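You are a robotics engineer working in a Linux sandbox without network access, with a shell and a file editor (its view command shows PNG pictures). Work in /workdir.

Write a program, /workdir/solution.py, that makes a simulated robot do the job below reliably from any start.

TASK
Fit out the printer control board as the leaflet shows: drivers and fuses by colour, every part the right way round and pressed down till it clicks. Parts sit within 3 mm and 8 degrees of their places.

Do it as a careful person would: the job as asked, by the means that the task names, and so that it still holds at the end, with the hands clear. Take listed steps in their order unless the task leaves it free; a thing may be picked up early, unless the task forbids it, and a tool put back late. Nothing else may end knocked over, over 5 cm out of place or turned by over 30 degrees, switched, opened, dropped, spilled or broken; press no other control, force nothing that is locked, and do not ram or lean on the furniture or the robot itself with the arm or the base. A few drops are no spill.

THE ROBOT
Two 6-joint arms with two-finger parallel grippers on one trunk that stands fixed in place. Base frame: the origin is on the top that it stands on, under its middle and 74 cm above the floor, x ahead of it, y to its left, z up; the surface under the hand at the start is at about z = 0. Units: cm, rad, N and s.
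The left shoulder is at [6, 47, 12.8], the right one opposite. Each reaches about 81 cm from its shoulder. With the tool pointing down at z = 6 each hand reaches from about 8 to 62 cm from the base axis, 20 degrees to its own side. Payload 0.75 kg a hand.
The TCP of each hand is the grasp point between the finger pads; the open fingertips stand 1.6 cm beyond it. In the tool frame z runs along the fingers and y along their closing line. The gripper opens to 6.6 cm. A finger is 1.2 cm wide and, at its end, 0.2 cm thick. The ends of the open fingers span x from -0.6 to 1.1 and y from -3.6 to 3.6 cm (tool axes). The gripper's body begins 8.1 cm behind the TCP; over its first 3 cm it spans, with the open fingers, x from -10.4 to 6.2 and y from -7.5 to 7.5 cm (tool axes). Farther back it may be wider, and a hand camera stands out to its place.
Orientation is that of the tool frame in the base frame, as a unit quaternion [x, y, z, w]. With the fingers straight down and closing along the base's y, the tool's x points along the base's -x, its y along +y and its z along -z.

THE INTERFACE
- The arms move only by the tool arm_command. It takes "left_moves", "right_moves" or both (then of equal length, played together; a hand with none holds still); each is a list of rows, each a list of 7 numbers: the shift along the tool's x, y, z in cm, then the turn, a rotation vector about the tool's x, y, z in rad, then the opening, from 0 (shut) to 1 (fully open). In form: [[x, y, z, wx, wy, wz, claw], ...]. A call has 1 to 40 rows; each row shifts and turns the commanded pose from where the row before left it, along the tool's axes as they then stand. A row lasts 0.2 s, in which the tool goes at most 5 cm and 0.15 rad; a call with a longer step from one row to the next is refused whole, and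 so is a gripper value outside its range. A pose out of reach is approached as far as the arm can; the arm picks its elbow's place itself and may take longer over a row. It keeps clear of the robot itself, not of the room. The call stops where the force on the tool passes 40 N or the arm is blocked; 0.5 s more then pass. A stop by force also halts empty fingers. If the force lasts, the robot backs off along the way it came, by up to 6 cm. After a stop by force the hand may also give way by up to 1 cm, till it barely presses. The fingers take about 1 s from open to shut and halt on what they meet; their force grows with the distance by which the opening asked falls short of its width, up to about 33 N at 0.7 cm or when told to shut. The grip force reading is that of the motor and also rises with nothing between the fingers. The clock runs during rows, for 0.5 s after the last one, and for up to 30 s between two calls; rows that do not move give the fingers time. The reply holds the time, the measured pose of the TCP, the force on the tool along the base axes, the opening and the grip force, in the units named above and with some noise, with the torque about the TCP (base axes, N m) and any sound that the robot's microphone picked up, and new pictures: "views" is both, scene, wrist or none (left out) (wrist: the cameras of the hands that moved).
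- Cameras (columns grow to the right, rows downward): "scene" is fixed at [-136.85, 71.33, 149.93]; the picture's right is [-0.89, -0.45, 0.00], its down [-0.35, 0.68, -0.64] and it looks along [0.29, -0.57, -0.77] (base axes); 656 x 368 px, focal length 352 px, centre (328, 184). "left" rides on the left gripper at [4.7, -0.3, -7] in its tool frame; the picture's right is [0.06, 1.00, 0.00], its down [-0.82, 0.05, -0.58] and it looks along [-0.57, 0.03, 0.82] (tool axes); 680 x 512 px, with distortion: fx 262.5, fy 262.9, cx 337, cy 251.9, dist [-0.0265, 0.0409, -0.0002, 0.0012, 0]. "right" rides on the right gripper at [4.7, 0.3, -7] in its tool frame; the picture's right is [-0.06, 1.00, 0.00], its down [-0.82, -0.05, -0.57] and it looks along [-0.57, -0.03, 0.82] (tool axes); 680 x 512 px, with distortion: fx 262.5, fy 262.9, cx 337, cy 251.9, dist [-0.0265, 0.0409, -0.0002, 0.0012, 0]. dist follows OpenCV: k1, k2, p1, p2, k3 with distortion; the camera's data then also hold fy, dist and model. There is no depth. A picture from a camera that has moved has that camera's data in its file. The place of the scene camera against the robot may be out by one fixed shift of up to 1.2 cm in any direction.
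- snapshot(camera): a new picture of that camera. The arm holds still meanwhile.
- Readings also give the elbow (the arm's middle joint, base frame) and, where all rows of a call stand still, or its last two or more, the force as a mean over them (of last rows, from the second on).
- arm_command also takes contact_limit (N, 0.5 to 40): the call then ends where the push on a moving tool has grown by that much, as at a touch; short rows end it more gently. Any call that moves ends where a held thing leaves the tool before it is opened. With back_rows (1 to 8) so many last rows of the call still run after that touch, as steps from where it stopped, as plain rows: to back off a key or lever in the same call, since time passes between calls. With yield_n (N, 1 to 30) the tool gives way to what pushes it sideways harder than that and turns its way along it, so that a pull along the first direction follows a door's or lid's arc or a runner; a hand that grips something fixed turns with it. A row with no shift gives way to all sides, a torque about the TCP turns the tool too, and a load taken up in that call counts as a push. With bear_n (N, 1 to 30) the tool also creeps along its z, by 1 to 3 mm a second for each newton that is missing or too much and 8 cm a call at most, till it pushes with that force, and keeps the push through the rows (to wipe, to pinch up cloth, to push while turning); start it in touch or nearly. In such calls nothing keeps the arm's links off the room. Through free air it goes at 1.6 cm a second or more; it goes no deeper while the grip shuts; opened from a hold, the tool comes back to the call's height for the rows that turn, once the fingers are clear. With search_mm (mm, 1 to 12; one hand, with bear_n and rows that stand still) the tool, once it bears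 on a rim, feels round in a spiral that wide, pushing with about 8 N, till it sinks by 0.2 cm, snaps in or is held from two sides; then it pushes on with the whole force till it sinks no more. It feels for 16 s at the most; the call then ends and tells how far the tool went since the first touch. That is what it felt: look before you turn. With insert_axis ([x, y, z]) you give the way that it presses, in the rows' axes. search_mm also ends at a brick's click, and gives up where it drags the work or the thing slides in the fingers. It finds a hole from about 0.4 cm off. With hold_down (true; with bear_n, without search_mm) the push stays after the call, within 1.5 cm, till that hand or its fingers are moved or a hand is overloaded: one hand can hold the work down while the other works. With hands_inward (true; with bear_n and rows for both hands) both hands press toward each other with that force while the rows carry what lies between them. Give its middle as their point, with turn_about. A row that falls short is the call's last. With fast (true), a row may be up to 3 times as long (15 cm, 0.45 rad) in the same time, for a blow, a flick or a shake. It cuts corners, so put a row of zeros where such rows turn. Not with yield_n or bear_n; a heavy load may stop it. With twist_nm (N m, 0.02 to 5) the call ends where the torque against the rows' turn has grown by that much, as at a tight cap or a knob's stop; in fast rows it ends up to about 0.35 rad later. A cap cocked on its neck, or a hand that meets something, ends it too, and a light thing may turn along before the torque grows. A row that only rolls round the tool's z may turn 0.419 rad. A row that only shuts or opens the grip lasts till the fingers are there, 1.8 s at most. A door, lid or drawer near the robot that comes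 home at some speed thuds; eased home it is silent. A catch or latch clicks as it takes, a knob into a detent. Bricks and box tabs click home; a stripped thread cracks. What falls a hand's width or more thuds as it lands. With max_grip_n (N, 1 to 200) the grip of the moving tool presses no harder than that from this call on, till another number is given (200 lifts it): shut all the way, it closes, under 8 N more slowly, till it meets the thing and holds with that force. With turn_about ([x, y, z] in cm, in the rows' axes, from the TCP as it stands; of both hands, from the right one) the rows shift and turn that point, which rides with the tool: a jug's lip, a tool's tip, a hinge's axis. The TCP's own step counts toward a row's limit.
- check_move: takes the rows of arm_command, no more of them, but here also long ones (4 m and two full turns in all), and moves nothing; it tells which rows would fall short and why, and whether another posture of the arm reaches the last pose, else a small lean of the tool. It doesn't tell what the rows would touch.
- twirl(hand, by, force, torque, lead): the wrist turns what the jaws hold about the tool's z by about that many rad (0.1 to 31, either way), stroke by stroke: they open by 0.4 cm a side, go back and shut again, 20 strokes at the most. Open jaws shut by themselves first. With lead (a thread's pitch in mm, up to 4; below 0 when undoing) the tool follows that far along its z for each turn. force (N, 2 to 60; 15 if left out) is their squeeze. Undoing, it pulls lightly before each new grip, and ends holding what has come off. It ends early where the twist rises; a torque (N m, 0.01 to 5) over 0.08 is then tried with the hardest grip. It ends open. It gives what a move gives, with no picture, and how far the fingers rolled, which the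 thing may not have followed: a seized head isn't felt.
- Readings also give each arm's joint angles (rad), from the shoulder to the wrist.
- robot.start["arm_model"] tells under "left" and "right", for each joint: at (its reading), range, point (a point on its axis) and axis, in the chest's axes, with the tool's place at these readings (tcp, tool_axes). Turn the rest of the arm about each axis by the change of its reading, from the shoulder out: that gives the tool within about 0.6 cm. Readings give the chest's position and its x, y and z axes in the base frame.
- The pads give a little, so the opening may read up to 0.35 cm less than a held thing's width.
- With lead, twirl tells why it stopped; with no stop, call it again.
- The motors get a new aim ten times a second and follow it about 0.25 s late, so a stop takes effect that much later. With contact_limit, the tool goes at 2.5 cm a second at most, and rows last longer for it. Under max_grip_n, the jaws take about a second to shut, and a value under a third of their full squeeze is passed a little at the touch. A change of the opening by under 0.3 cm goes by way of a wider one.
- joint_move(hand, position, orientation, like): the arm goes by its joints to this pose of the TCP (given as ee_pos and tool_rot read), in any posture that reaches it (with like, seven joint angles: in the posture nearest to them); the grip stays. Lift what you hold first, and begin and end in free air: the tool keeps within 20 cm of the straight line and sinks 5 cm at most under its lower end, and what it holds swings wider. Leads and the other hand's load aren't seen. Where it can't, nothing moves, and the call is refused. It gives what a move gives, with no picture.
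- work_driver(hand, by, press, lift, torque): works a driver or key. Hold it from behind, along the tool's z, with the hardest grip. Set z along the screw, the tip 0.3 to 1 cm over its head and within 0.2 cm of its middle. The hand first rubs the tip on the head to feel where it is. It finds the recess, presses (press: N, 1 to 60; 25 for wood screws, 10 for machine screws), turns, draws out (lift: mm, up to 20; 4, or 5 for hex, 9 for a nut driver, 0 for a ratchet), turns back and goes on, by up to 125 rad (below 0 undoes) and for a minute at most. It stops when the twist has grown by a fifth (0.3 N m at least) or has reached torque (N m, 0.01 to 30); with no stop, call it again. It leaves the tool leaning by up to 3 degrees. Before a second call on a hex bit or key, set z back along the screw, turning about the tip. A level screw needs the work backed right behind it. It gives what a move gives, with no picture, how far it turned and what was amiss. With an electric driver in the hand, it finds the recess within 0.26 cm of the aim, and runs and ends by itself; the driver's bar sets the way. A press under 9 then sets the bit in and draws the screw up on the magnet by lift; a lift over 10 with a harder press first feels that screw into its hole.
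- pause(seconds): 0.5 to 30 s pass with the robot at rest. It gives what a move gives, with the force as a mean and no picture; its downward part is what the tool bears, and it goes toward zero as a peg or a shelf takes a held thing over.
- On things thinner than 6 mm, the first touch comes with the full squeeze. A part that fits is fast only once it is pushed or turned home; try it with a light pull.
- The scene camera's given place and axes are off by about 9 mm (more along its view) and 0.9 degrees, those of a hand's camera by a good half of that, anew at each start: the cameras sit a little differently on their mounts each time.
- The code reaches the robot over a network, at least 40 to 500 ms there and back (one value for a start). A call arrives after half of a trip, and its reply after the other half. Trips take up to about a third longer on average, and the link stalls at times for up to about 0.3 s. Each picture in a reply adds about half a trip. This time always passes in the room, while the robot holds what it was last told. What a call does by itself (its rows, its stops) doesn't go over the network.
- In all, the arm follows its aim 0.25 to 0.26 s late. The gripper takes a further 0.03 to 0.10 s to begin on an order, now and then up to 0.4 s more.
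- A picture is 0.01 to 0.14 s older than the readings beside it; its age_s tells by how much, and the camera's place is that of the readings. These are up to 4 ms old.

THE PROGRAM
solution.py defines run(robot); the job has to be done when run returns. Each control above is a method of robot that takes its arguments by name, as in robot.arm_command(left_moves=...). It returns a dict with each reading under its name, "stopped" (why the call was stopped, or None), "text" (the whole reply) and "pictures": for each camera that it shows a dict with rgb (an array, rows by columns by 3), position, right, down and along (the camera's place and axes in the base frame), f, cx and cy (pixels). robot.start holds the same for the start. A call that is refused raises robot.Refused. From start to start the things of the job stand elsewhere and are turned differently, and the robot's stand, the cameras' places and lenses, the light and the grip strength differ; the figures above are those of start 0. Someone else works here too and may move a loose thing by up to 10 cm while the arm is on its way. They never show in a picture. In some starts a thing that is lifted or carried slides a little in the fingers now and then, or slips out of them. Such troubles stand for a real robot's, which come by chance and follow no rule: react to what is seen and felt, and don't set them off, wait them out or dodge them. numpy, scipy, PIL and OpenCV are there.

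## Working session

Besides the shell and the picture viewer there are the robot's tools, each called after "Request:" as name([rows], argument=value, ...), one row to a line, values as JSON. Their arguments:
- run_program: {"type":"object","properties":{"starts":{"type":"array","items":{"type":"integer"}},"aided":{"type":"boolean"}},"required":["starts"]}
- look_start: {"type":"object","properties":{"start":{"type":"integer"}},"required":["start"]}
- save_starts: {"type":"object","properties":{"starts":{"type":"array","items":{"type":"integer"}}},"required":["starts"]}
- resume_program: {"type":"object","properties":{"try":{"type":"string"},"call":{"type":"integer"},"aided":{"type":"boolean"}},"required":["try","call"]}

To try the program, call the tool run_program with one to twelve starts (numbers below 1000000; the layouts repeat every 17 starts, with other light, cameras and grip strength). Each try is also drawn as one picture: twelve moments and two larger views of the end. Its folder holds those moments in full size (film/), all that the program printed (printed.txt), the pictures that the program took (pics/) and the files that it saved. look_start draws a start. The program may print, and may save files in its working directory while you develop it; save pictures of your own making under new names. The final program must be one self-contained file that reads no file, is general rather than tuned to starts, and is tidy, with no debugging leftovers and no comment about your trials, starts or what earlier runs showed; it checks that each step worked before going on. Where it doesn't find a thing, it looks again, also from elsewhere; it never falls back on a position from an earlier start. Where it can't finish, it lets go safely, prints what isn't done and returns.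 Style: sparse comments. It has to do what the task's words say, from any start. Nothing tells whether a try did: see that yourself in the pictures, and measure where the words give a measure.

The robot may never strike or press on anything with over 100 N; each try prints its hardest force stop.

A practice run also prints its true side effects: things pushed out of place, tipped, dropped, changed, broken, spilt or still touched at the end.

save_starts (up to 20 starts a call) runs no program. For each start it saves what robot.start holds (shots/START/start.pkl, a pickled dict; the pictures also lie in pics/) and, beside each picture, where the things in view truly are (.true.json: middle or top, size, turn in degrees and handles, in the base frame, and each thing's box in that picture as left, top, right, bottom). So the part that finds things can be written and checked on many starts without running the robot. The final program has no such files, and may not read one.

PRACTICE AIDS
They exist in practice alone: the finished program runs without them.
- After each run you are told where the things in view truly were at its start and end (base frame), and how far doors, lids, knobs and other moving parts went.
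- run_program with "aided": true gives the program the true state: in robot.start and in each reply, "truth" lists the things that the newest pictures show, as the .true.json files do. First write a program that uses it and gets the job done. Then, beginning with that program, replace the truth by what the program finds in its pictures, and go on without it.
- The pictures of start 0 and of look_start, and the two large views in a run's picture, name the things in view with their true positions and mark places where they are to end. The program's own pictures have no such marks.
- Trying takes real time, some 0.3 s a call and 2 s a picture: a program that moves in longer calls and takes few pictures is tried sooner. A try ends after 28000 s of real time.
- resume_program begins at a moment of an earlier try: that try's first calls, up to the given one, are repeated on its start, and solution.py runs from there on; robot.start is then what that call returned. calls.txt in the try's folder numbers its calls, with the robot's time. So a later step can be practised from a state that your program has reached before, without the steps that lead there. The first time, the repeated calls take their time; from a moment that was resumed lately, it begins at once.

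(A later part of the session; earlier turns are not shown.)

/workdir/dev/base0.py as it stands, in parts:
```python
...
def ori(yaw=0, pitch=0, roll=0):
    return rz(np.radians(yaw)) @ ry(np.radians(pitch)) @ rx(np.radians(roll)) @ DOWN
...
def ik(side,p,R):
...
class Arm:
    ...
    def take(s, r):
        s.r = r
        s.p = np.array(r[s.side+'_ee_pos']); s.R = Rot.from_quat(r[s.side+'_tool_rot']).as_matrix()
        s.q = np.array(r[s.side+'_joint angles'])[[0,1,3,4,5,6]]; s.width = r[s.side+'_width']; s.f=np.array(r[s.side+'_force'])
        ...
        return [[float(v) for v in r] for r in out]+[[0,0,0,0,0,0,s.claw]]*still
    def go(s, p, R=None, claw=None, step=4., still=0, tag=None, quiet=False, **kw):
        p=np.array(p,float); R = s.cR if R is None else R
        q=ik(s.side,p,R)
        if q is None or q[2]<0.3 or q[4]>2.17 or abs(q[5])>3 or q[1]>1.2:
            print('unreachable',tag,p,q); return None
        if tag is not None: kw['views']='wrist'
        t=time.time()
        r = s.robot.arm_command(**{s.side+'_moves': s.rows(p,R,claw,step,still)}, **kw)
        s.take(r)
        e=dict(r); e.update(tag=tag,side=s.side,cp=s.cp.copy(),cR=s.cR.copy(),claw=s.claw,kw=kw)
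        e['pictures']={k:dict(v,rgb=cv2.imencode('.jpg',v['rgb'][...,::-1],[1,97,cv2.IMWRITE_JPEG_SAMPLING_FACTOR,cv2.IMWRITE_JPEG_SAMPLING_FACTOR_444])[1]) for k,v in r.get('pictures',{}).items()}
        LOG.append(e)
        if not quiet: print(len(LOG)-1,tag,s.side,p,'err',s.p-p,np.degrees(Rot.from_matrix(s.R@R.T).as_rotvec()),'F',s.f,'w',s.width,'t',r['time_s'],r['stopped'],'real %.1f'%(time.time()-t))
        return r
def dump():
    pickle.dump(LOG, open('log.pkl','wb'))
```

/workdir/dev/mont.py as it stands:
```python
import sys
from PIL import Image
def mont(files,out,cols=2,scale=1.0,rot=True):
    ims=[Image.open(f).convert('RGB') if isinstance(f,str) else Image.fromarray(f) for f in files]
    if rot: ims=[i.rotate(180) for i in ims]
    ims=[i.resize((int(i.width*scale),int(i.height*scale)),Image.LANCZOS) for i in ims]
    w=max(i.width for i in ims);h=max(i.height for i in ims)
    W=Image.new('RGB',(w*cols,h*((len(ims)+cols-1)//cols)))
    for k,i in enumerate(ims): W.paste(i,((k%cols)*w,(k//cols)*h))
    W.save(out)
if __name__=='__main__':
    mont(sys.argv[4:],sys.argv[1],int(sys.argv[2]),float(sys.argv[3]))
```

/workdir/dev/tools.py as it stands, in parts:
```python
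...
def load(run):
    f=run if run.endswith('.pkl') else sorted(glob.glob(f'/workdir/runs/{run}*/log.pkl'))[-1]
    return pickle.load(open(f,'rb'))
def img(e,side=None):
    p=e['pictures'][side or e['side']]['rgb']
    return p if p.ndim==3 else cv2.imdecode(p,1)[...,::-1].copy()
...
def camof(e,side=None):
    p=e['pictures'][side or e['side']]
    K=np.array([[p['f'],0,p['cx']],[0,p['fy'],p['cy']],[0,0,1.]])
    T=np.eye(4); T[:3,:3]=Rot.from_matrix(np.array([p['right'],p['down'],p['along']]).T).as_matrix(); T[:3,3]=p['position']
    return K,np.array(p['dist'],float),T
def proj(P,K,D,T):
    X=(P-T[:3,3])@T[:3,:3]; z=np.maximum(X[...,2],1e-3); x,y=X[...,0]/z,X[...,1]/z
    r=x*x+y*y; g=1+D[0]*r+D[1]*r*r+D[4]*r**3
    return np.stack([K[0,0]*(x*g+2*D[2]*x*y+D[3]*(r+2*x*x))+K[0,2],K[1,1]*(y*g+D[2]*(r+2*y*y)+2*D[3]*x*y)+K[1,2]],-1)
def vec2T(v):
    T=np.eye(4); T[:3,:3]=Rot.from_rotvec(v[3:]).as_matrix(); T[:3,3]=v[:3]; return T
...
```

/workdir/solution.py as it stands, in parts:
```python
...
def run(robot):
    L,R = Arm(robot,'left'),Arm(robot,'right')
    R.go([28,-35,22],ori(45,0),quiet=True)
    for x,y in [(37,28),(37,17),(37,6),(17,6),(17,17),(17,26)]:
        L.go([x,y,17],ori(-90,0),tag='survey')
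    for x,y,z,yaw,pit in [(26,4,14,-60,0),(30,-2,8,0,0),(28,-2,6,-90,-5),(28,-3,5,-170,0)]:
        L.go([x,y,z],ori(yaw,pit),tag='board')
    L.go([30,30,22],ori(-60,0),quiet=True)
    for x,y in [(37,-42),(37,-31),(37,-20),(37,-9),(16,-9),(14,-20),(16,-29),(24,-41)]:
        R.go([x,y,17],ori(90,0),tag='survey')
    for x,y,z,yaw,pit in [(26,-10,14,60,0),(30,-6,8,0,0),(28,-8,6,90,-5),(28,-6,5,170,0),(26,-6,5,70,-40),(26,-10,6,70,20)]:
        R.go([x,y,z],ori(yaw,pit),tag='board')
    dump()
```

View /workdir/tmp/a.png

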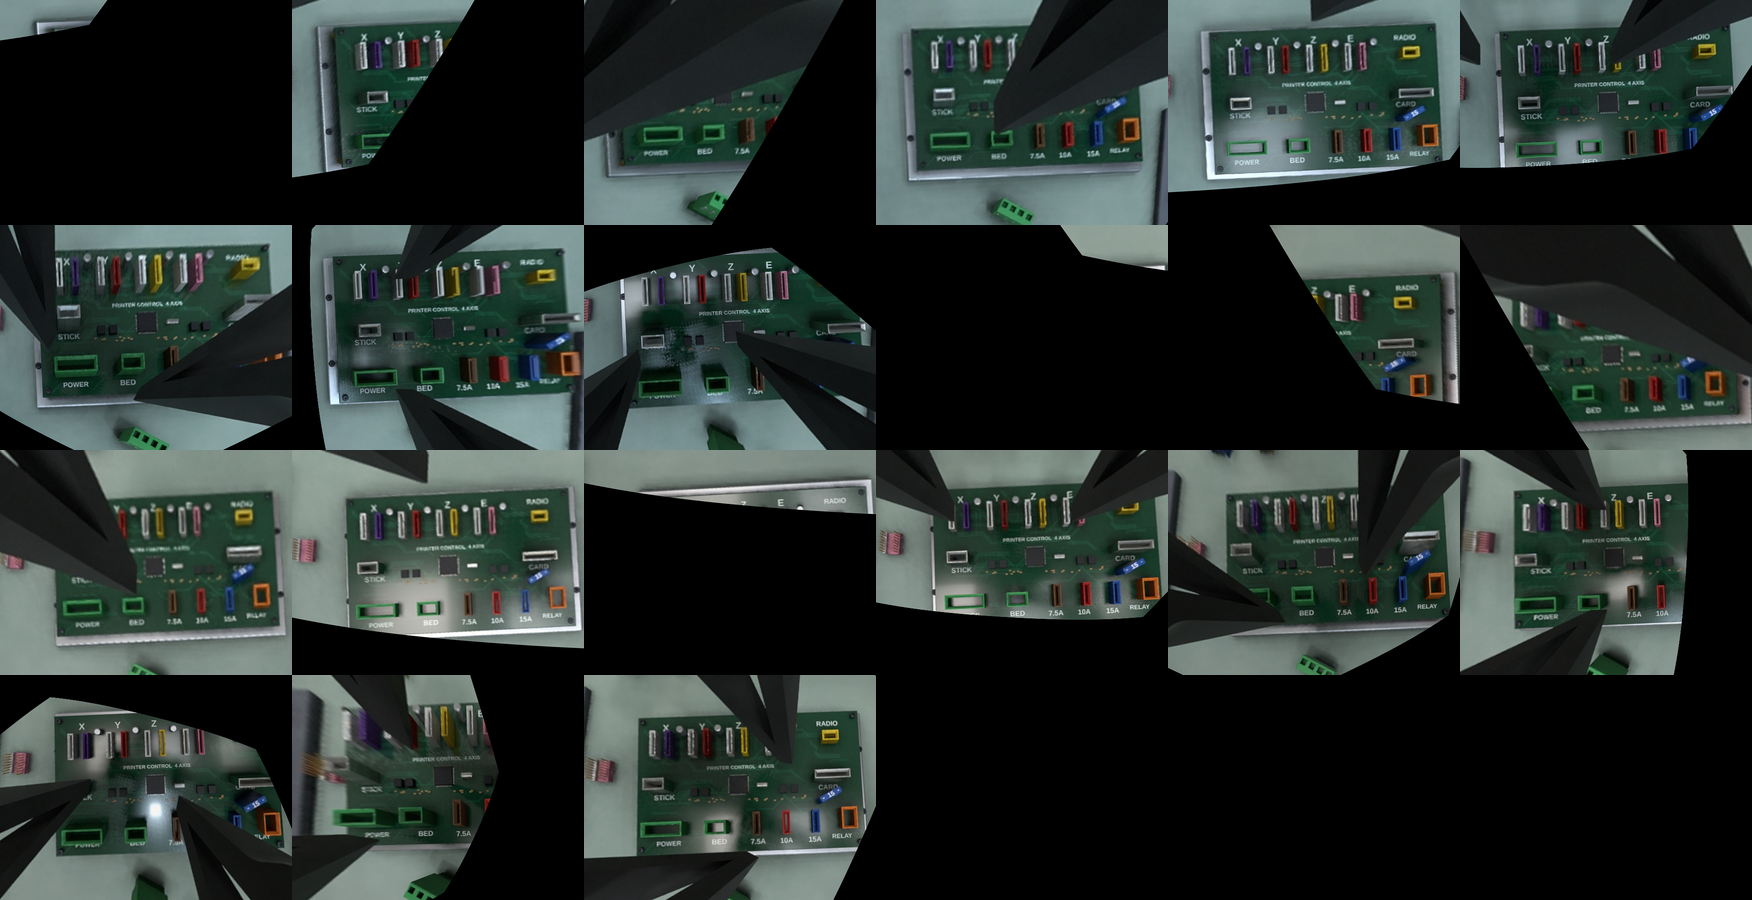

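```bash
cd /workdir/dev && cat > ba0.py <<'EOF'
from tools import *
from scipy.optimize import least_squares
L=load('/workdir/data/005_start0.pkl')
V=[e for e in L if e['tag']]
V=[V[i] for i in (3,4,5,6,7,8,13,15,16,17,18,19,20)]
S=30;W,H=26,20
def rect(e,T,z,cx,cy,W=W,H=H,S=S):
    K,D,_=camof(e)
    u,v=np.meshgrid((np.arange(W*S))/S-W/2,(np.arange(H*S))/S-H/2)
    P=np.stack([cx-v,cy-u,np.full_like(u,z)],-1)
    uv=proj(P,K,D,T).astype(np.float32)
    return cv2.remap(img(e),uv[...,0],uv[...,1],cv2.INTER_CUBIC),uv
sift=cv2.SIFT_create(contrastThreshold=0.02,enable_precise_upscale=True)
F=[]
for e in V:
    K,D,T=camof(e)
    r,uv=rect(e,T,1.4,28,-7)
    k,d=sift.detectAndCompute(r.min(2),None)
    xy=np.array([a.pt for a in k]); sz=np.array([a.size for a in k])
    P=np.c_[28-(xy[:,1]/S-H/2),-7-(xy[:,0]/S-W/2),np.full(len(xy),1.4)]
    X=(P-T[:3,3])@T[:3,:3]
    F.append((xy,d,X/X[:,2:],sz))
M=[]
for i in range(len(V)):
    for j in range(i):
        m=[a for a,b in cv2.BFMatcher().knnMatch(F[i][1],F[j][1],k=2) if a.distance<.75*b.distance]
        if len(m)<15: continue
        a=np.array([x.queryIdx for x in m]);b=np.array([x.trainIdx for x in m])
        Hh,ok=cv2.findHomography(F[i][0][a],F[j][0][b],cv2.RANSAC,1.0); ok=ok[:,0]>0
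        if ok.sum()>=20: M.append((i,j,F[i][2][a[ok]],F[j][2][b[ok]]))
print(len(M),sum(len(m[2]) for m in M))
T0=[camof(e)[2] for e in V]
def hit(X,T):
    d=X@T[:3,:3].T; return T[:3,3]+d*((1.4-T[2,3])/d[:,2:])
def poses(x): return [T0[i]@vec2T(x[6*i:6*i+6]) for i in range(len(V))]
def res(x):
    T=poses(x)
    return np.concatenate([((hit(a,T[i])-hit(b,T[j]))[:,:2]*30).ravel() for i,j,a,b in M]+[x*np.tile([.3,.3,.3,3,3,3],len(V))]+[[1000*(np.mean([np.std(hit(a,T[i]),0)[:2].sum()/np.std(hit(a,T0[i]),0)[:2].sum() for i,j,a,b in M])-1)]])
r=least_squares(res,np.zeros(6*len(V)),loss='soft_l1',f_scale=.3,x_scale=np.tile([1,1,1,.05,.05,.05],len(V)),max_nfev=60)
print(np.median(np.abs(r.fun)))
T=poses(r.x)
for e,a,b in zip(V,T,T0): print(e['side'],b[:3,3],a[:3,3]-b[:3,3],np.degrees(Rot.from_matrix(a[:3,:3]@b[:3,:3].T).as_rotvec()))
pickle.dump((V,T),open('/workdir/data/ba0.pkl','wb'))
ims=np.array([rect(e,t,1.4,28,-7,24,16,60)[0] for e,t in zip(V,T)]).astype(np.float32)
ims[(ims.max(-1)<45)&(np.ptp(ims,axis=-1)<10)]=np.nan
med=np.nan_to_num(np.nanmedian(ims,0)).astype(np.uint8)
mont([med],'/workdir/tmp/a.png',1,1,rot=False)
EOF
python3 ba0.py 2>&1 | grep -v Warn
```

```text
40 1828
0.18234820465654167
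left [15.79  4.09 25.08] [0. 0. 0.] [0. 0. 0.]
left [25.8   1.84 25.16] [-0.03  -0.236 -0.484] [-0.733 -0.567 -1.591]
left [25.39 -2.14 15.46] [ 0.086 -0.311 -0.558] [-0.735 -0.519 -1.734]
left [19.32  0.28 11.51] [ 0.091 -0.536 -0.603] [-0.467 -0.601 -1.791]
left [27.73  3.47 12.62] [ 0.115 -0.544 -0.592] [-0.579 -1.134 -1.574]
left [32.66 -1.81 12.02] [ 0.088 -0.547 -0.558] [-0.936 -0.823 -1.804]
right [ 25.51 -13.82  25.3 ] [0.162 0.605 0.059] [-0.402 -1.718 -1.969]
right [25.2  -5.69 15.42] [-0.053  0.637 -0.019] [ 0.208 -1.653 -1.66 ]
right [ 19.29 -10.35  12.  ] [-0.15   0.432 -0.025] [ 0.565 -1.443 -1.4  ]
right [ 27.67 -13.4   12.76] [-0.083  0.113  0.04 ] [ 0.147 -1.576 -1.574]
right [32.64 -7.35 12.1 ] [0.207 0.067 0.223] [ 0.366 -2.039 -1.534]
right [ 23.05 -13.57   6.95] [-0.188 -0.013 -0.037] [ 0.416  0.043 -0.506]
right [ 25.01 -11.92  14.33] [-0.177  0.297 -0.08 ] [-0.266 -2.831 -1.301]
```

View /workdir/tmp/a.png

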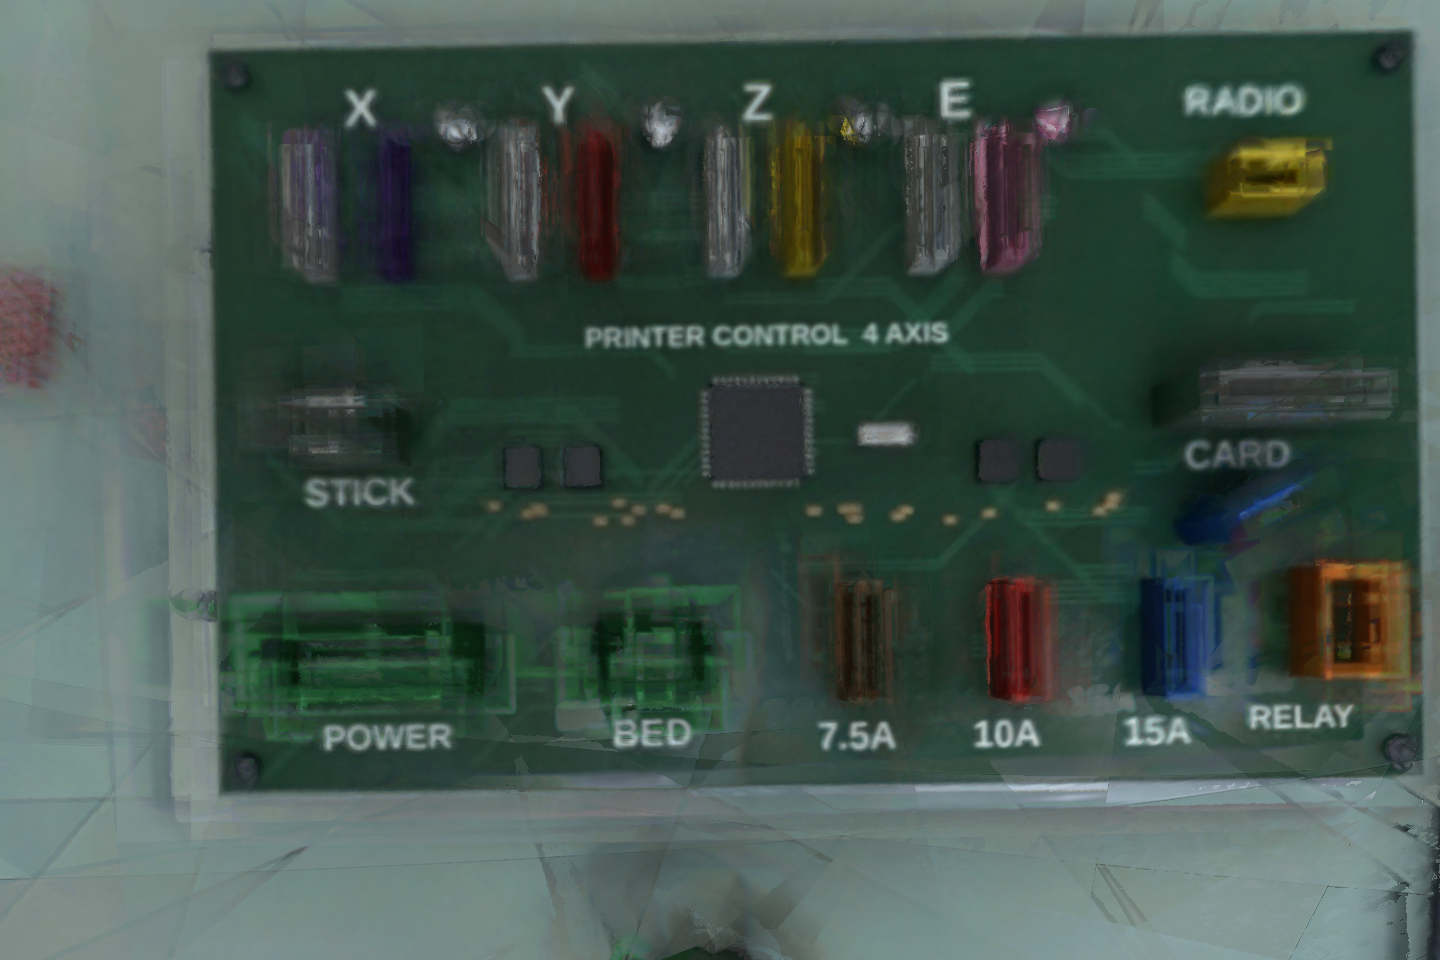

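```bash
cd /workdir && python3 - <<'EOF'
s=open('dev/base0.py').read()
s=s.replace("        s.take(r)\n        e=dict(r)","        s.take(r)\n        if r['stopped']: s.cp,s.cR=s.p.copy(),s.R.copy()\n        e=dict(r)")
s=s.replace("quiet=False","quiet=True").replace("if not quiet: print","if not quiet or r['stopped']: print")
open('dev/base0.py','w').write(s)
EOF
cat dev/base0.py > solution.py; cat >> solution.py <<'EOF'
def run(robot):
    L,R = Arm(robot,'left'),Arm(robot,'right')
    L.go([30,14,20],ori(-90,-75))
    R.go([30,-8,12],ori(0,0)); L.go(L.cp,tag='grip')
    R.go([30,-8,12],ori(90,0)); L.go(L.cp,tag='grip')
    R.go([30,-8,12],ori(-90,0),claw=.3); L.go(L.cp,tag='grip')
    R.go([30,-8,17],ori(0,0),claw=.3); L.go([30,4,18],tag='grip')
    L.go([30,14,20]);R.go([30,-8,17],ori(-90,0),claw=.3); L.go([30,4,18],tag='grip')
    L.go([30,25,22],ori(-60,0))
    for A,y in ((R,-4),(L,2)):
        A.go([27,y,14],ori(0,0))
        for c in (1,.7,.45,.3,.1,0): A.go(A.cp,claw=c,still=3,tag='claw')
        A.go([27,y,6.5],ori(0,0),claw=1,tag='step')
        for k in range(2): A.go(A.cp,still=10,tag='step')
        for ax in range(3):
            for d in [.1,.1,.2,.2,.4,-.1,-.1,-.2,-.2,-.4]:
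                A.go(A.cp+np.eye(3)[ax]*d*(1.5 if ax==2 else 1),tag='step')
        rng=np.random.default_rng(0)
        c=A.cp.copy()
        for k in range(40):
            A.go(c+rng.normal(0,.35,3),Rot.from_rotvec(rng.normal(0,.015,3)).as_matrix()@ori(0,0),tag='rand' if k<15 else None)
        A.go([30,y*3,16]);
        A.go([30,30 if A is L else -35,20])
    for pit in (0,-45,-55,-65,40,50):
        R.go([34,-37,9],ori(0 if pit<0 else 180,pit),claw=.4)
        R.go([34,-37,5.5])
        r=R.go([34,-37,-1],contact_limit=8,step=.3,quiet=False,tag='touch')
        R.go([34,-37,9])
        if pit==-65: R.go([34,-37,9],ori(20,0))
    dump()
EOF
```

```text
(no output)
```

Request:
run_program(starts=[8])

```text
start 8: the program ran to its end; ended at 233 s after 199 calls; force stops 0; side effects: none; picture: runs/007_start8/film.png
truly, at the start (base frame, cm): purple motor driver middle [38.2, 25.2, 0.6], turned 172.0 degrees; red motor driver middle [42.2, 7.1, 0.6], turned 105.0 degrees; yellow motor driver middle [39.6, 13.4, 0.6], turned -68.0 degrees; pink motor driver middle [27.0, 8.7, 0.6], turned 109.0 degrees; brown fuse middle [27.2, -2.7, 1.7], turned -88.0 degrees; narrow terminal plug middle [34.0, -6.3, 1.2], turned -47.0 degrees; relay middle [36.5, 3.3, 1.5], turned -52.0 degrees; radio module middle [36.9, -14.6, 0.8], turned -78.0 degrees; heat sink middle [32.6, -2.6, 0.8], turned 158.0 degrees; heat sink middle [39.7, -23.6, 0.8], turned -33.0 degrees; retaining cap middle [33.2, 30.5, 0.8], turned -90.0 degrees; spur gear middle [33.7, 37.5, 0.6], turned -90.0 degrees; leaflet middle [56.0, 3.6, 13.3], turned -86.0 degrees; spacer middle [38.4, 46.3, 1.2], turned -90.0 degrees; driver holder middle [26.7, 16.0, 0.9], turned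 -90.0 degrees; fuse holder middle [26.7, -23.3, 0.7], turned -90.0 degrees
truly, at the end (base frame, cm): red motor driver middle [42.2, 7.1, 0.6], turned 105.0 degrees; yellow motor driver middle [39.6, 13.4, 0.6], turned -68.0 degrees; pink motor driver middle [27.0, 8.7, 0.6], turned 109.0 degrees; brown fuse middle [27.2, -2.7, 1.7], turned -88.0 degrees; relay middle [36.5, 3.3, 1.5], turned -52.0 degrees; radio module middle [36.9, -14.6, 0.8], turned -78.0 degrees; memory stick middle [21.1, 13.2, 2.9], turned -90.0 degrees; heat sink middle [32.6, -2.6, 0.8], turned 158.0 degrees; heat sink middle [39.7, -23.6, 0.8], turned -33.0 degrees; fuse holder middle [26.7, -23.3, 0.7], turned -90.0 degrees; large gear middle [19.2, 38.0, 0.8], turned -90.0 degrees; driver holder middle [26.7, 16.0, 0.9], turned -90.0 degrees; new tyre middle [21.4, -65.5, 2.2], turned -90.0 degrees; bearing bridge middle [31.0, 55.3, 1.6], turned -90.0 degrees; leaflet middle [56.0, 3.6, 13.3], turned -86.0 degrees; leaflet middle [55.6, 56.0, 13.3], turned -90.0 degrees
179 touch right [ 34. -37.  -1.] err [-0.37  0.23  2.59] [ 0.924 -0.346 23.789] F [ 5.7  2.4 -1. ] w 2.59 t 197.8 stopped in row 22 (right hand): the force on the tool changed by as much as was asked; the commanded pose now lies on the row's line, as far along as the tool got real 3.1
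unreachable None [ 34. -37.   9.] [ 0.333 -0.092  2.158  0.017  1.068  3.051]
182 touch right [ 34. -37.  -1.] err [-0.03  0.12  3.17] [ 0.15  -0.284 -0.062] F [ 0.8  1.8 -5.8] w 2.61 t 206.7 stopped in row 15 (right hand): the force on the tool changed by as much as was asked; the commanded pose now lies on the row's line, as far along as the tool got real 2.3
unreachable touch [ 34. -37.  -1.] [ 0.71   0.251  2.82  -2.397  0.907  3.083]
unreachable touch [ 34. -37.  -1.] [ 0.791  0.456  2.836 -2.393  1.243 -3.029]
193 touch right [ 34. -37.  -1.] err [ 0.   -0.02  2.7 ] [0.108 0.269 0.039] F [ 1.5  2.3 -4.4] w 2.63 t 224.9 stopped in row 16 (right hand): the force on the tool changed by as much as was asked; the commanded pose now lies on the row's line, as far along as the tool got real 3.0
197 touch right [ 34. -37.  -1.] err [0.06 0.17 2.96] [-0.29  -0.158  0.623] F [-0.5 -0.6  2.9] w 2.6 t 231.5 stopped in row 15 (right hand): the force on the tool changed by as much as was asked; the commanded pose now lies on the row's line, as far along as the tool got real 2.4
```

```bash
cd /workdir && cp runs/007_start8/log.pkl data/007_start8.pkl && python3 - <<'EOF'
import sys; sys.path.insert(0,'/workdir/dev')
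from tools import *
L=load('007')
g=[img(e) for e in L if e['tag']=='grip']
c=[img(e) for e in L if e['tag']=='claw']
t=[img(e) for e in L if e['tag']=='touch']
mont(g[:3]+[g[4],c[3],c[5]]+t[1:],'/workdir/tmp/a.png',3,.9)
print([(e['claw'],e[e['side']+'_width'],e[e['side']+'_gripper_force']) for e in L if e['tag']=='claw'])
print(L[179]['text'][:1500])
EOF
```

```text
[(1, 6.56, 0.1), (0.7, 4.6, 0.0), (0.45, 2.97, 0.0), (0.3, 1.95, 0.1), (0.1, 0.73, 0.0), (0, 0.01, 14.3), (1, 6.59, 0.1), (0.7, 4.6, 0.1), (0.45, 3.0, 0.0), (0.3, 1.99, 0.1), (0.1, 0.62, 0.0), (0, 0.0, 16.6)]
time_s: 197.8
left_ee_pos: [29.89, 29.91, 19.98]
left_tool_rot: [0.007, 1.0, -0.006, 0.025]
left_force: [3.4, -2.2, 3.0]
left_ft_torque: [0.27, 0.2, -0.04]
left_width: 6.6
left_gripper_force: 0.0
left_joint angles: [0.634, -0.241, 0.0, 1.927, -0.017, 1.408, 0.621]
left_elbow: [4.9, 48.06, 43.52]
right_ee_pos: [33.63, -36.77, 1.59]
right_tool_rot: [0.978, 0.206, 0.003, -0.008]
right_force: [5.7, 2.4, -1.0]
right_ft_torque: [-0.11, -0.21, 0.06]
right_width: 2.59
right_gripper_force: 0.0
right_joint angles: [0.344, 0.059, 0.0, 2.279, 0.021, 0.794, 3.054]
right_elbow: [13.21, -44.33, 42.37]
right joints allow a turn about the tool's z of: [0.0, -6.109]
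chest position: [0.01, -0.0, 12.79]
chest axes: [[1.0, 0.0, 0.0], [0.0, 1.0, -0.0001], [0.0, 0.0001, 1.0]]
stopped in row 22 (right hand): the force on the tool changed by as much as was asked; the commanded pose now lies on the row's line, as far along as the tool got
```

View /workdir/tmp/a.png

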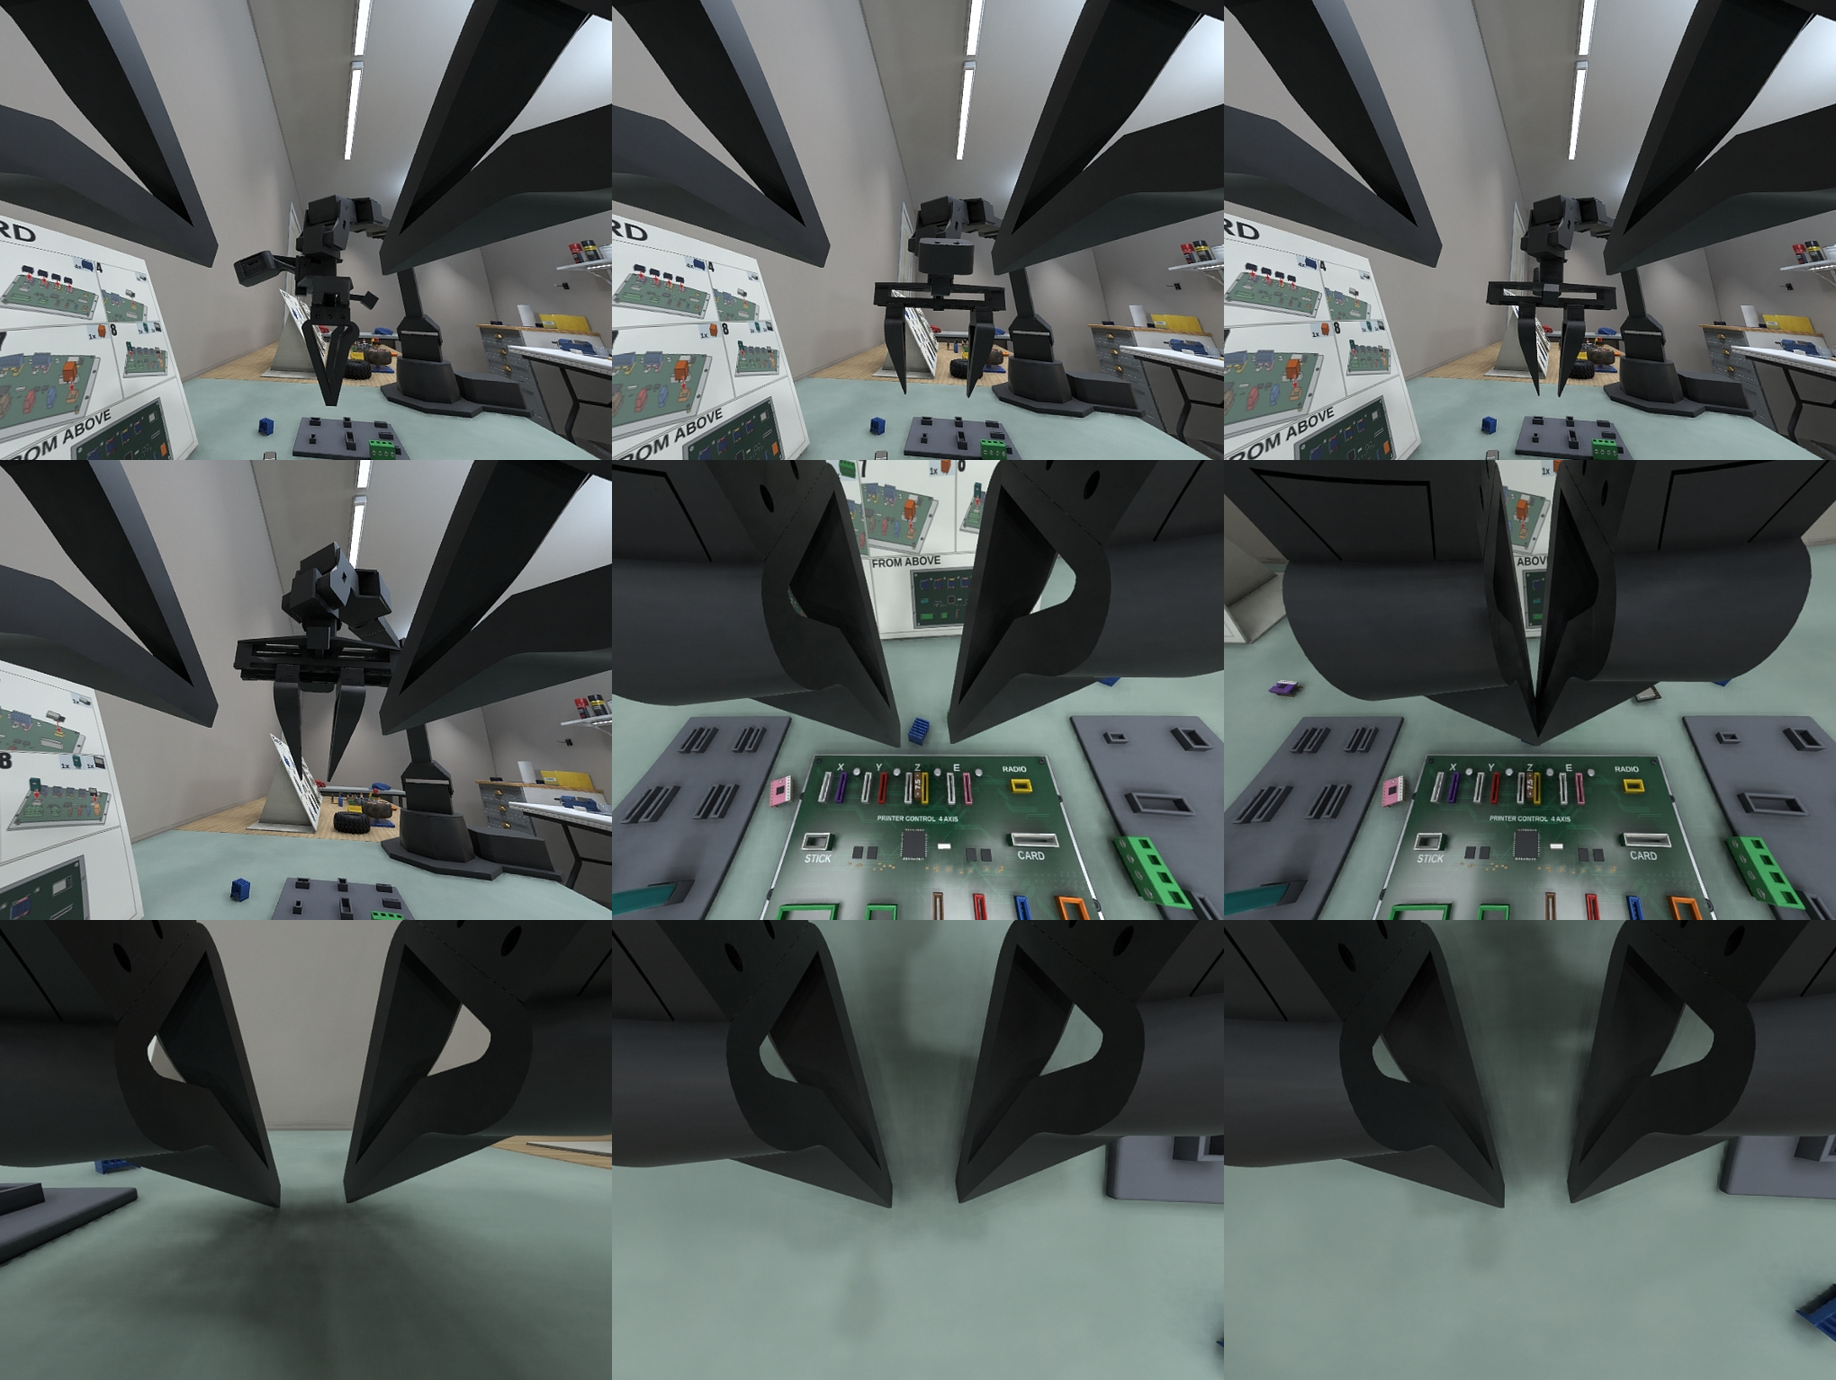

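```bash
cd /workdir/dev && python3 - <<'EOF'
from tools import *
from base0 import ik,fk
L=load('007')
G=[e for e in L if e['tag']=='grip']
out=[]
for e in (G[0],G[2]):
    K,D,T=camof(e); p=np.array(e['right_ee_pos']); S=30
    u,v=np.meshgrid(np.arange(24*S)/S-12,np.arange(28*S)/S-24)
    P=p+np.stack([-u,0*u,-v],-1); uv=proj(P,K,D,T).astype(np.float32)
    im=cv2.remap(img(e),uv[...,0],uv[...,1],cv2.INTER_CUBIC); im=(255*(im/255)**.55).astype(np.uint8)
    for i in range(0,28,2):
        for j in range(0,24,2): cv2.circle(im,(j*S,i*S),2 if (i,j)!=(24,12) else 5,(255,0,0),-1)
    out.append(im)
mont(out,'/workdir/tmp/a.png',2,1,rot=False)
prev=None
for e in L:
    if e['tag']=='step' and e['side']=='right':
        s=e['side']; qc=ik(s,e['cp'],e['cR']); q=np.array(e[s+'_joint angles'])[[0,1,3,4,5,6]]
        if prev is None: prev=qc; print(qc)
        print(e['cp'],np.array(e[s+'_ee_pos']),np.round((qc-prev)*1000).astype(int),np.round((q-prev)*1000).astype(int),e[s+'_force'],e['time_s'])
EOF
```

```text
[1.116 0.496 1.41  0.    1.236 1.116]
[27.  -4.   6.5] [27.02 -3.95  7.13] [0 0 0 0 0 0] [  1 -11  -3  -2   5  -1] [0.2, 1.1, 5.6] 41.8
[27.  -4.   6.5] [27.01 -3.97  7.02] [0 0 0 0 0 0] [  1 -11  -2  -2   3  -1] [0.8, 0.4, 3.6] 44.6
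[27.  -4.   6.5] [27.   -4.    6.95] [0 0 0 0 0 0] [ 1 -9  0 -2  1 -1] [-0.3, -0.1, 3.2] 47.5
[27.1 -4.   6.5] [27.02 -4.01  6.83] [-2  1 -2  0  1 -2] [ 1 -7  0 -2  1 -2] [-4.7, -8.1, 1.2] 48.3
[27.2 -4.   6.5] [27.16 -4.07  6.82] [-4  3 -5  0  2 -4] [-2 -6  0 -2  1 -4] [-3.9, -8.2, 0.5] 49.1
[27.4 -4.   6.5] [27.38 -4.17  6.74] [ -7   6 -10   0   4  -7] [-8 -4 -3 -2  3 -8] [-6.2, -12.5, -0.9] 49.9
[27.6 -4.   6.5] [27.53 -4.14  6.76] [-11   9 -15   0   6 -11] [ -9   0  -9  -2   7 -11] [-6.0, -13.0, -0.3] 50.8
[28.  -4.   6.5] [27.96 -4.14  6.75] [-19  15 -25   0  10 -19] [-18   7 -19  -2  10 -20] [-7.1, -13.2, -1.9] 51.6
[27.9 -4.   6.5] [27.98 -4.11  6.76] [-17  13 -23   0   9 -17] [-18   7 -21  -2  12 -20] [-4.5, -10.1, -0.3] 52.4
[27.8 -4.   6.5] [27.99 -4.1   6.76] [-15  12 -20   0   8 -15] [-18   7 -21  -2  12 -20] [-5.7, -10.7, -0.8] 53.2
[27.6 -4.   6.5] [27.91 -4.07  6.73] [-11   9 -15   0   6 -11] [-16   7 -21  -2  12 -18] [0.3, -0.4, 1.8] 54.1
[27.4 -4.   6.5] [27.7  -4.02  6.71] [ -7   6 -10   0   4  -7] [-13   7 -19  -2  10 -13] [3.1, 6.2, 3.3] 54.9
[27.  -4.   6.5] [27.24 -4.06  6.45] [0 0 0 0 0 0] [-4  7 -9 -2  8 -6] [4.9, 9.7, 1.4] 55.7
[27.  -3.9  6.5] [27.24 -4.06  6.45] [ 1  3 -5  0  2  1] [-4  7 -9 -2  8 -6] [0.9, 1.2, 0.4] 56.5
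[27.  -3.8  6.5] [27.11 -4.    6.45] [  2   6 -10   0   4   2] [-1  7 -9 -2  8 -2] [-3.3, -5.9, -1.8] 57.4
[27.  -3.6  6.5] [27.18 -3.78  6.7 ] [  4  12 -20   0   8   4] [ -1   7 -19  -2  10  -2] [-5.9, -12.6, -2.0] 58.3
[27.  -3.4  6.5] [27.24 -3.62  6.8 ] [  5  18 -30   0  12   5] [  1  10 -28  -2  15  -1] [-5.4, -14.3, -1.2] 59.1
[27.  -3.   6.5] [27.2  -3.23  6.84] [  9  30 -51   0  21   9] [  5  21 -47  -2  22   1] [-6.9, -13.9, -0.7] 60.0
[27.  -3.1  6.5] [27.2  -3.21  6.85] [  8  27 -46   0  19   8] [  5  22 -47  -2  22   3] [-4.3, -10.8, -0.8] 60.8
[27.  -3.2  6.5] [27.2  -3.21  6.82] [  7  24 -41   0  17   7] [  5  22 -47  -2  22   3] [2.9, 5.1, 3.2] 61.6
[27.  -3.4  6.5] [27.12 -3.38  6.52] [  5  18 -30   0  12   5] [  5  22 -38  -2  19   3] [4.7, 9.5, 1.6] 62.5
[27.  -3.6  6.5] [27.05 -3.53  6.3 ] [  4  12 -20   0   8   4] [  5  22 -29  -2  15   3] [5.3, 10.7, 0.8] 63.3
[27.  -4.   6.5] [26.88 -3.92  5.84] [0 0 0 0 0 0] [  5  21 -12  -2  10   1] [8.4, 17.0, -2.9] 64.1
[27.   -4.    6.65] [26.89 -3.94  5.92] [ 0 -2 -2  0  4  0] [  3  19 -10  -2   8   1] [7.4, 15.9, -3.0] 65.0
[27.  -4.   6.8] [26.9  -3.95  5.97] [ 0 -3 -5  0  8  0] [  3  17 -10  -2  10   1] [5.3, 13.2, -4.1] 65.8
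[27.  -4.   7.1] [26.84 -4.07  6.15] [  0  -7 -10   0  17   0] [  3  14 -10  -2  17   1] [3.5, 6.9, -5.3] 66.6
[27.  -4.   7.4] [26.79 -4.15  6.38] [  0 -10 -15   0  25   0] [  3  10 -10  -2  24   1] [2.5, 5.6, -6.3] 67.4
[27. -4.  8.] [26.76 -4.24  6.89] [  0 -16 -25   0  42   0] [  3   3 -19  -2  42   1] [0.4, 2.1, -5.9] 68.3
[27.   -4.    7.85] [26.77 -4.23  6.92] [  0 -15 -23   0  37   0] [  3   1 -19  -2  42   1] [1.2, 4.0, -5.5] 69.1
[27.  -4.   7.7] [26.81 -4.19  6.96] [  0 -13 -20   0  33   0] [  3   1 -19  -2  40   1] [2.0, 5.5, -1.9] 69.9
[27.  -4.   7.4] [26.87 -4.09  6.98] [  0 -10 -15   0  25   0] [  3   1 -19  -2  35   1] [1.2, 3.7, -3.0] 70.8
[27.  -4.   7.1] [26.92 -3.93  7.  ] [  0  -7 -10   0  17   0] [  3   1 -19  -2  28   1] [2.0, 5.1, 0.1] 71.6
[27.  -4.   6.5] [26.96 -3.87  6.76] [0 0 0 0 0 0] [  3   1 -10   0   8   1] [2.4, 6.2, 2.3] 72.4
```

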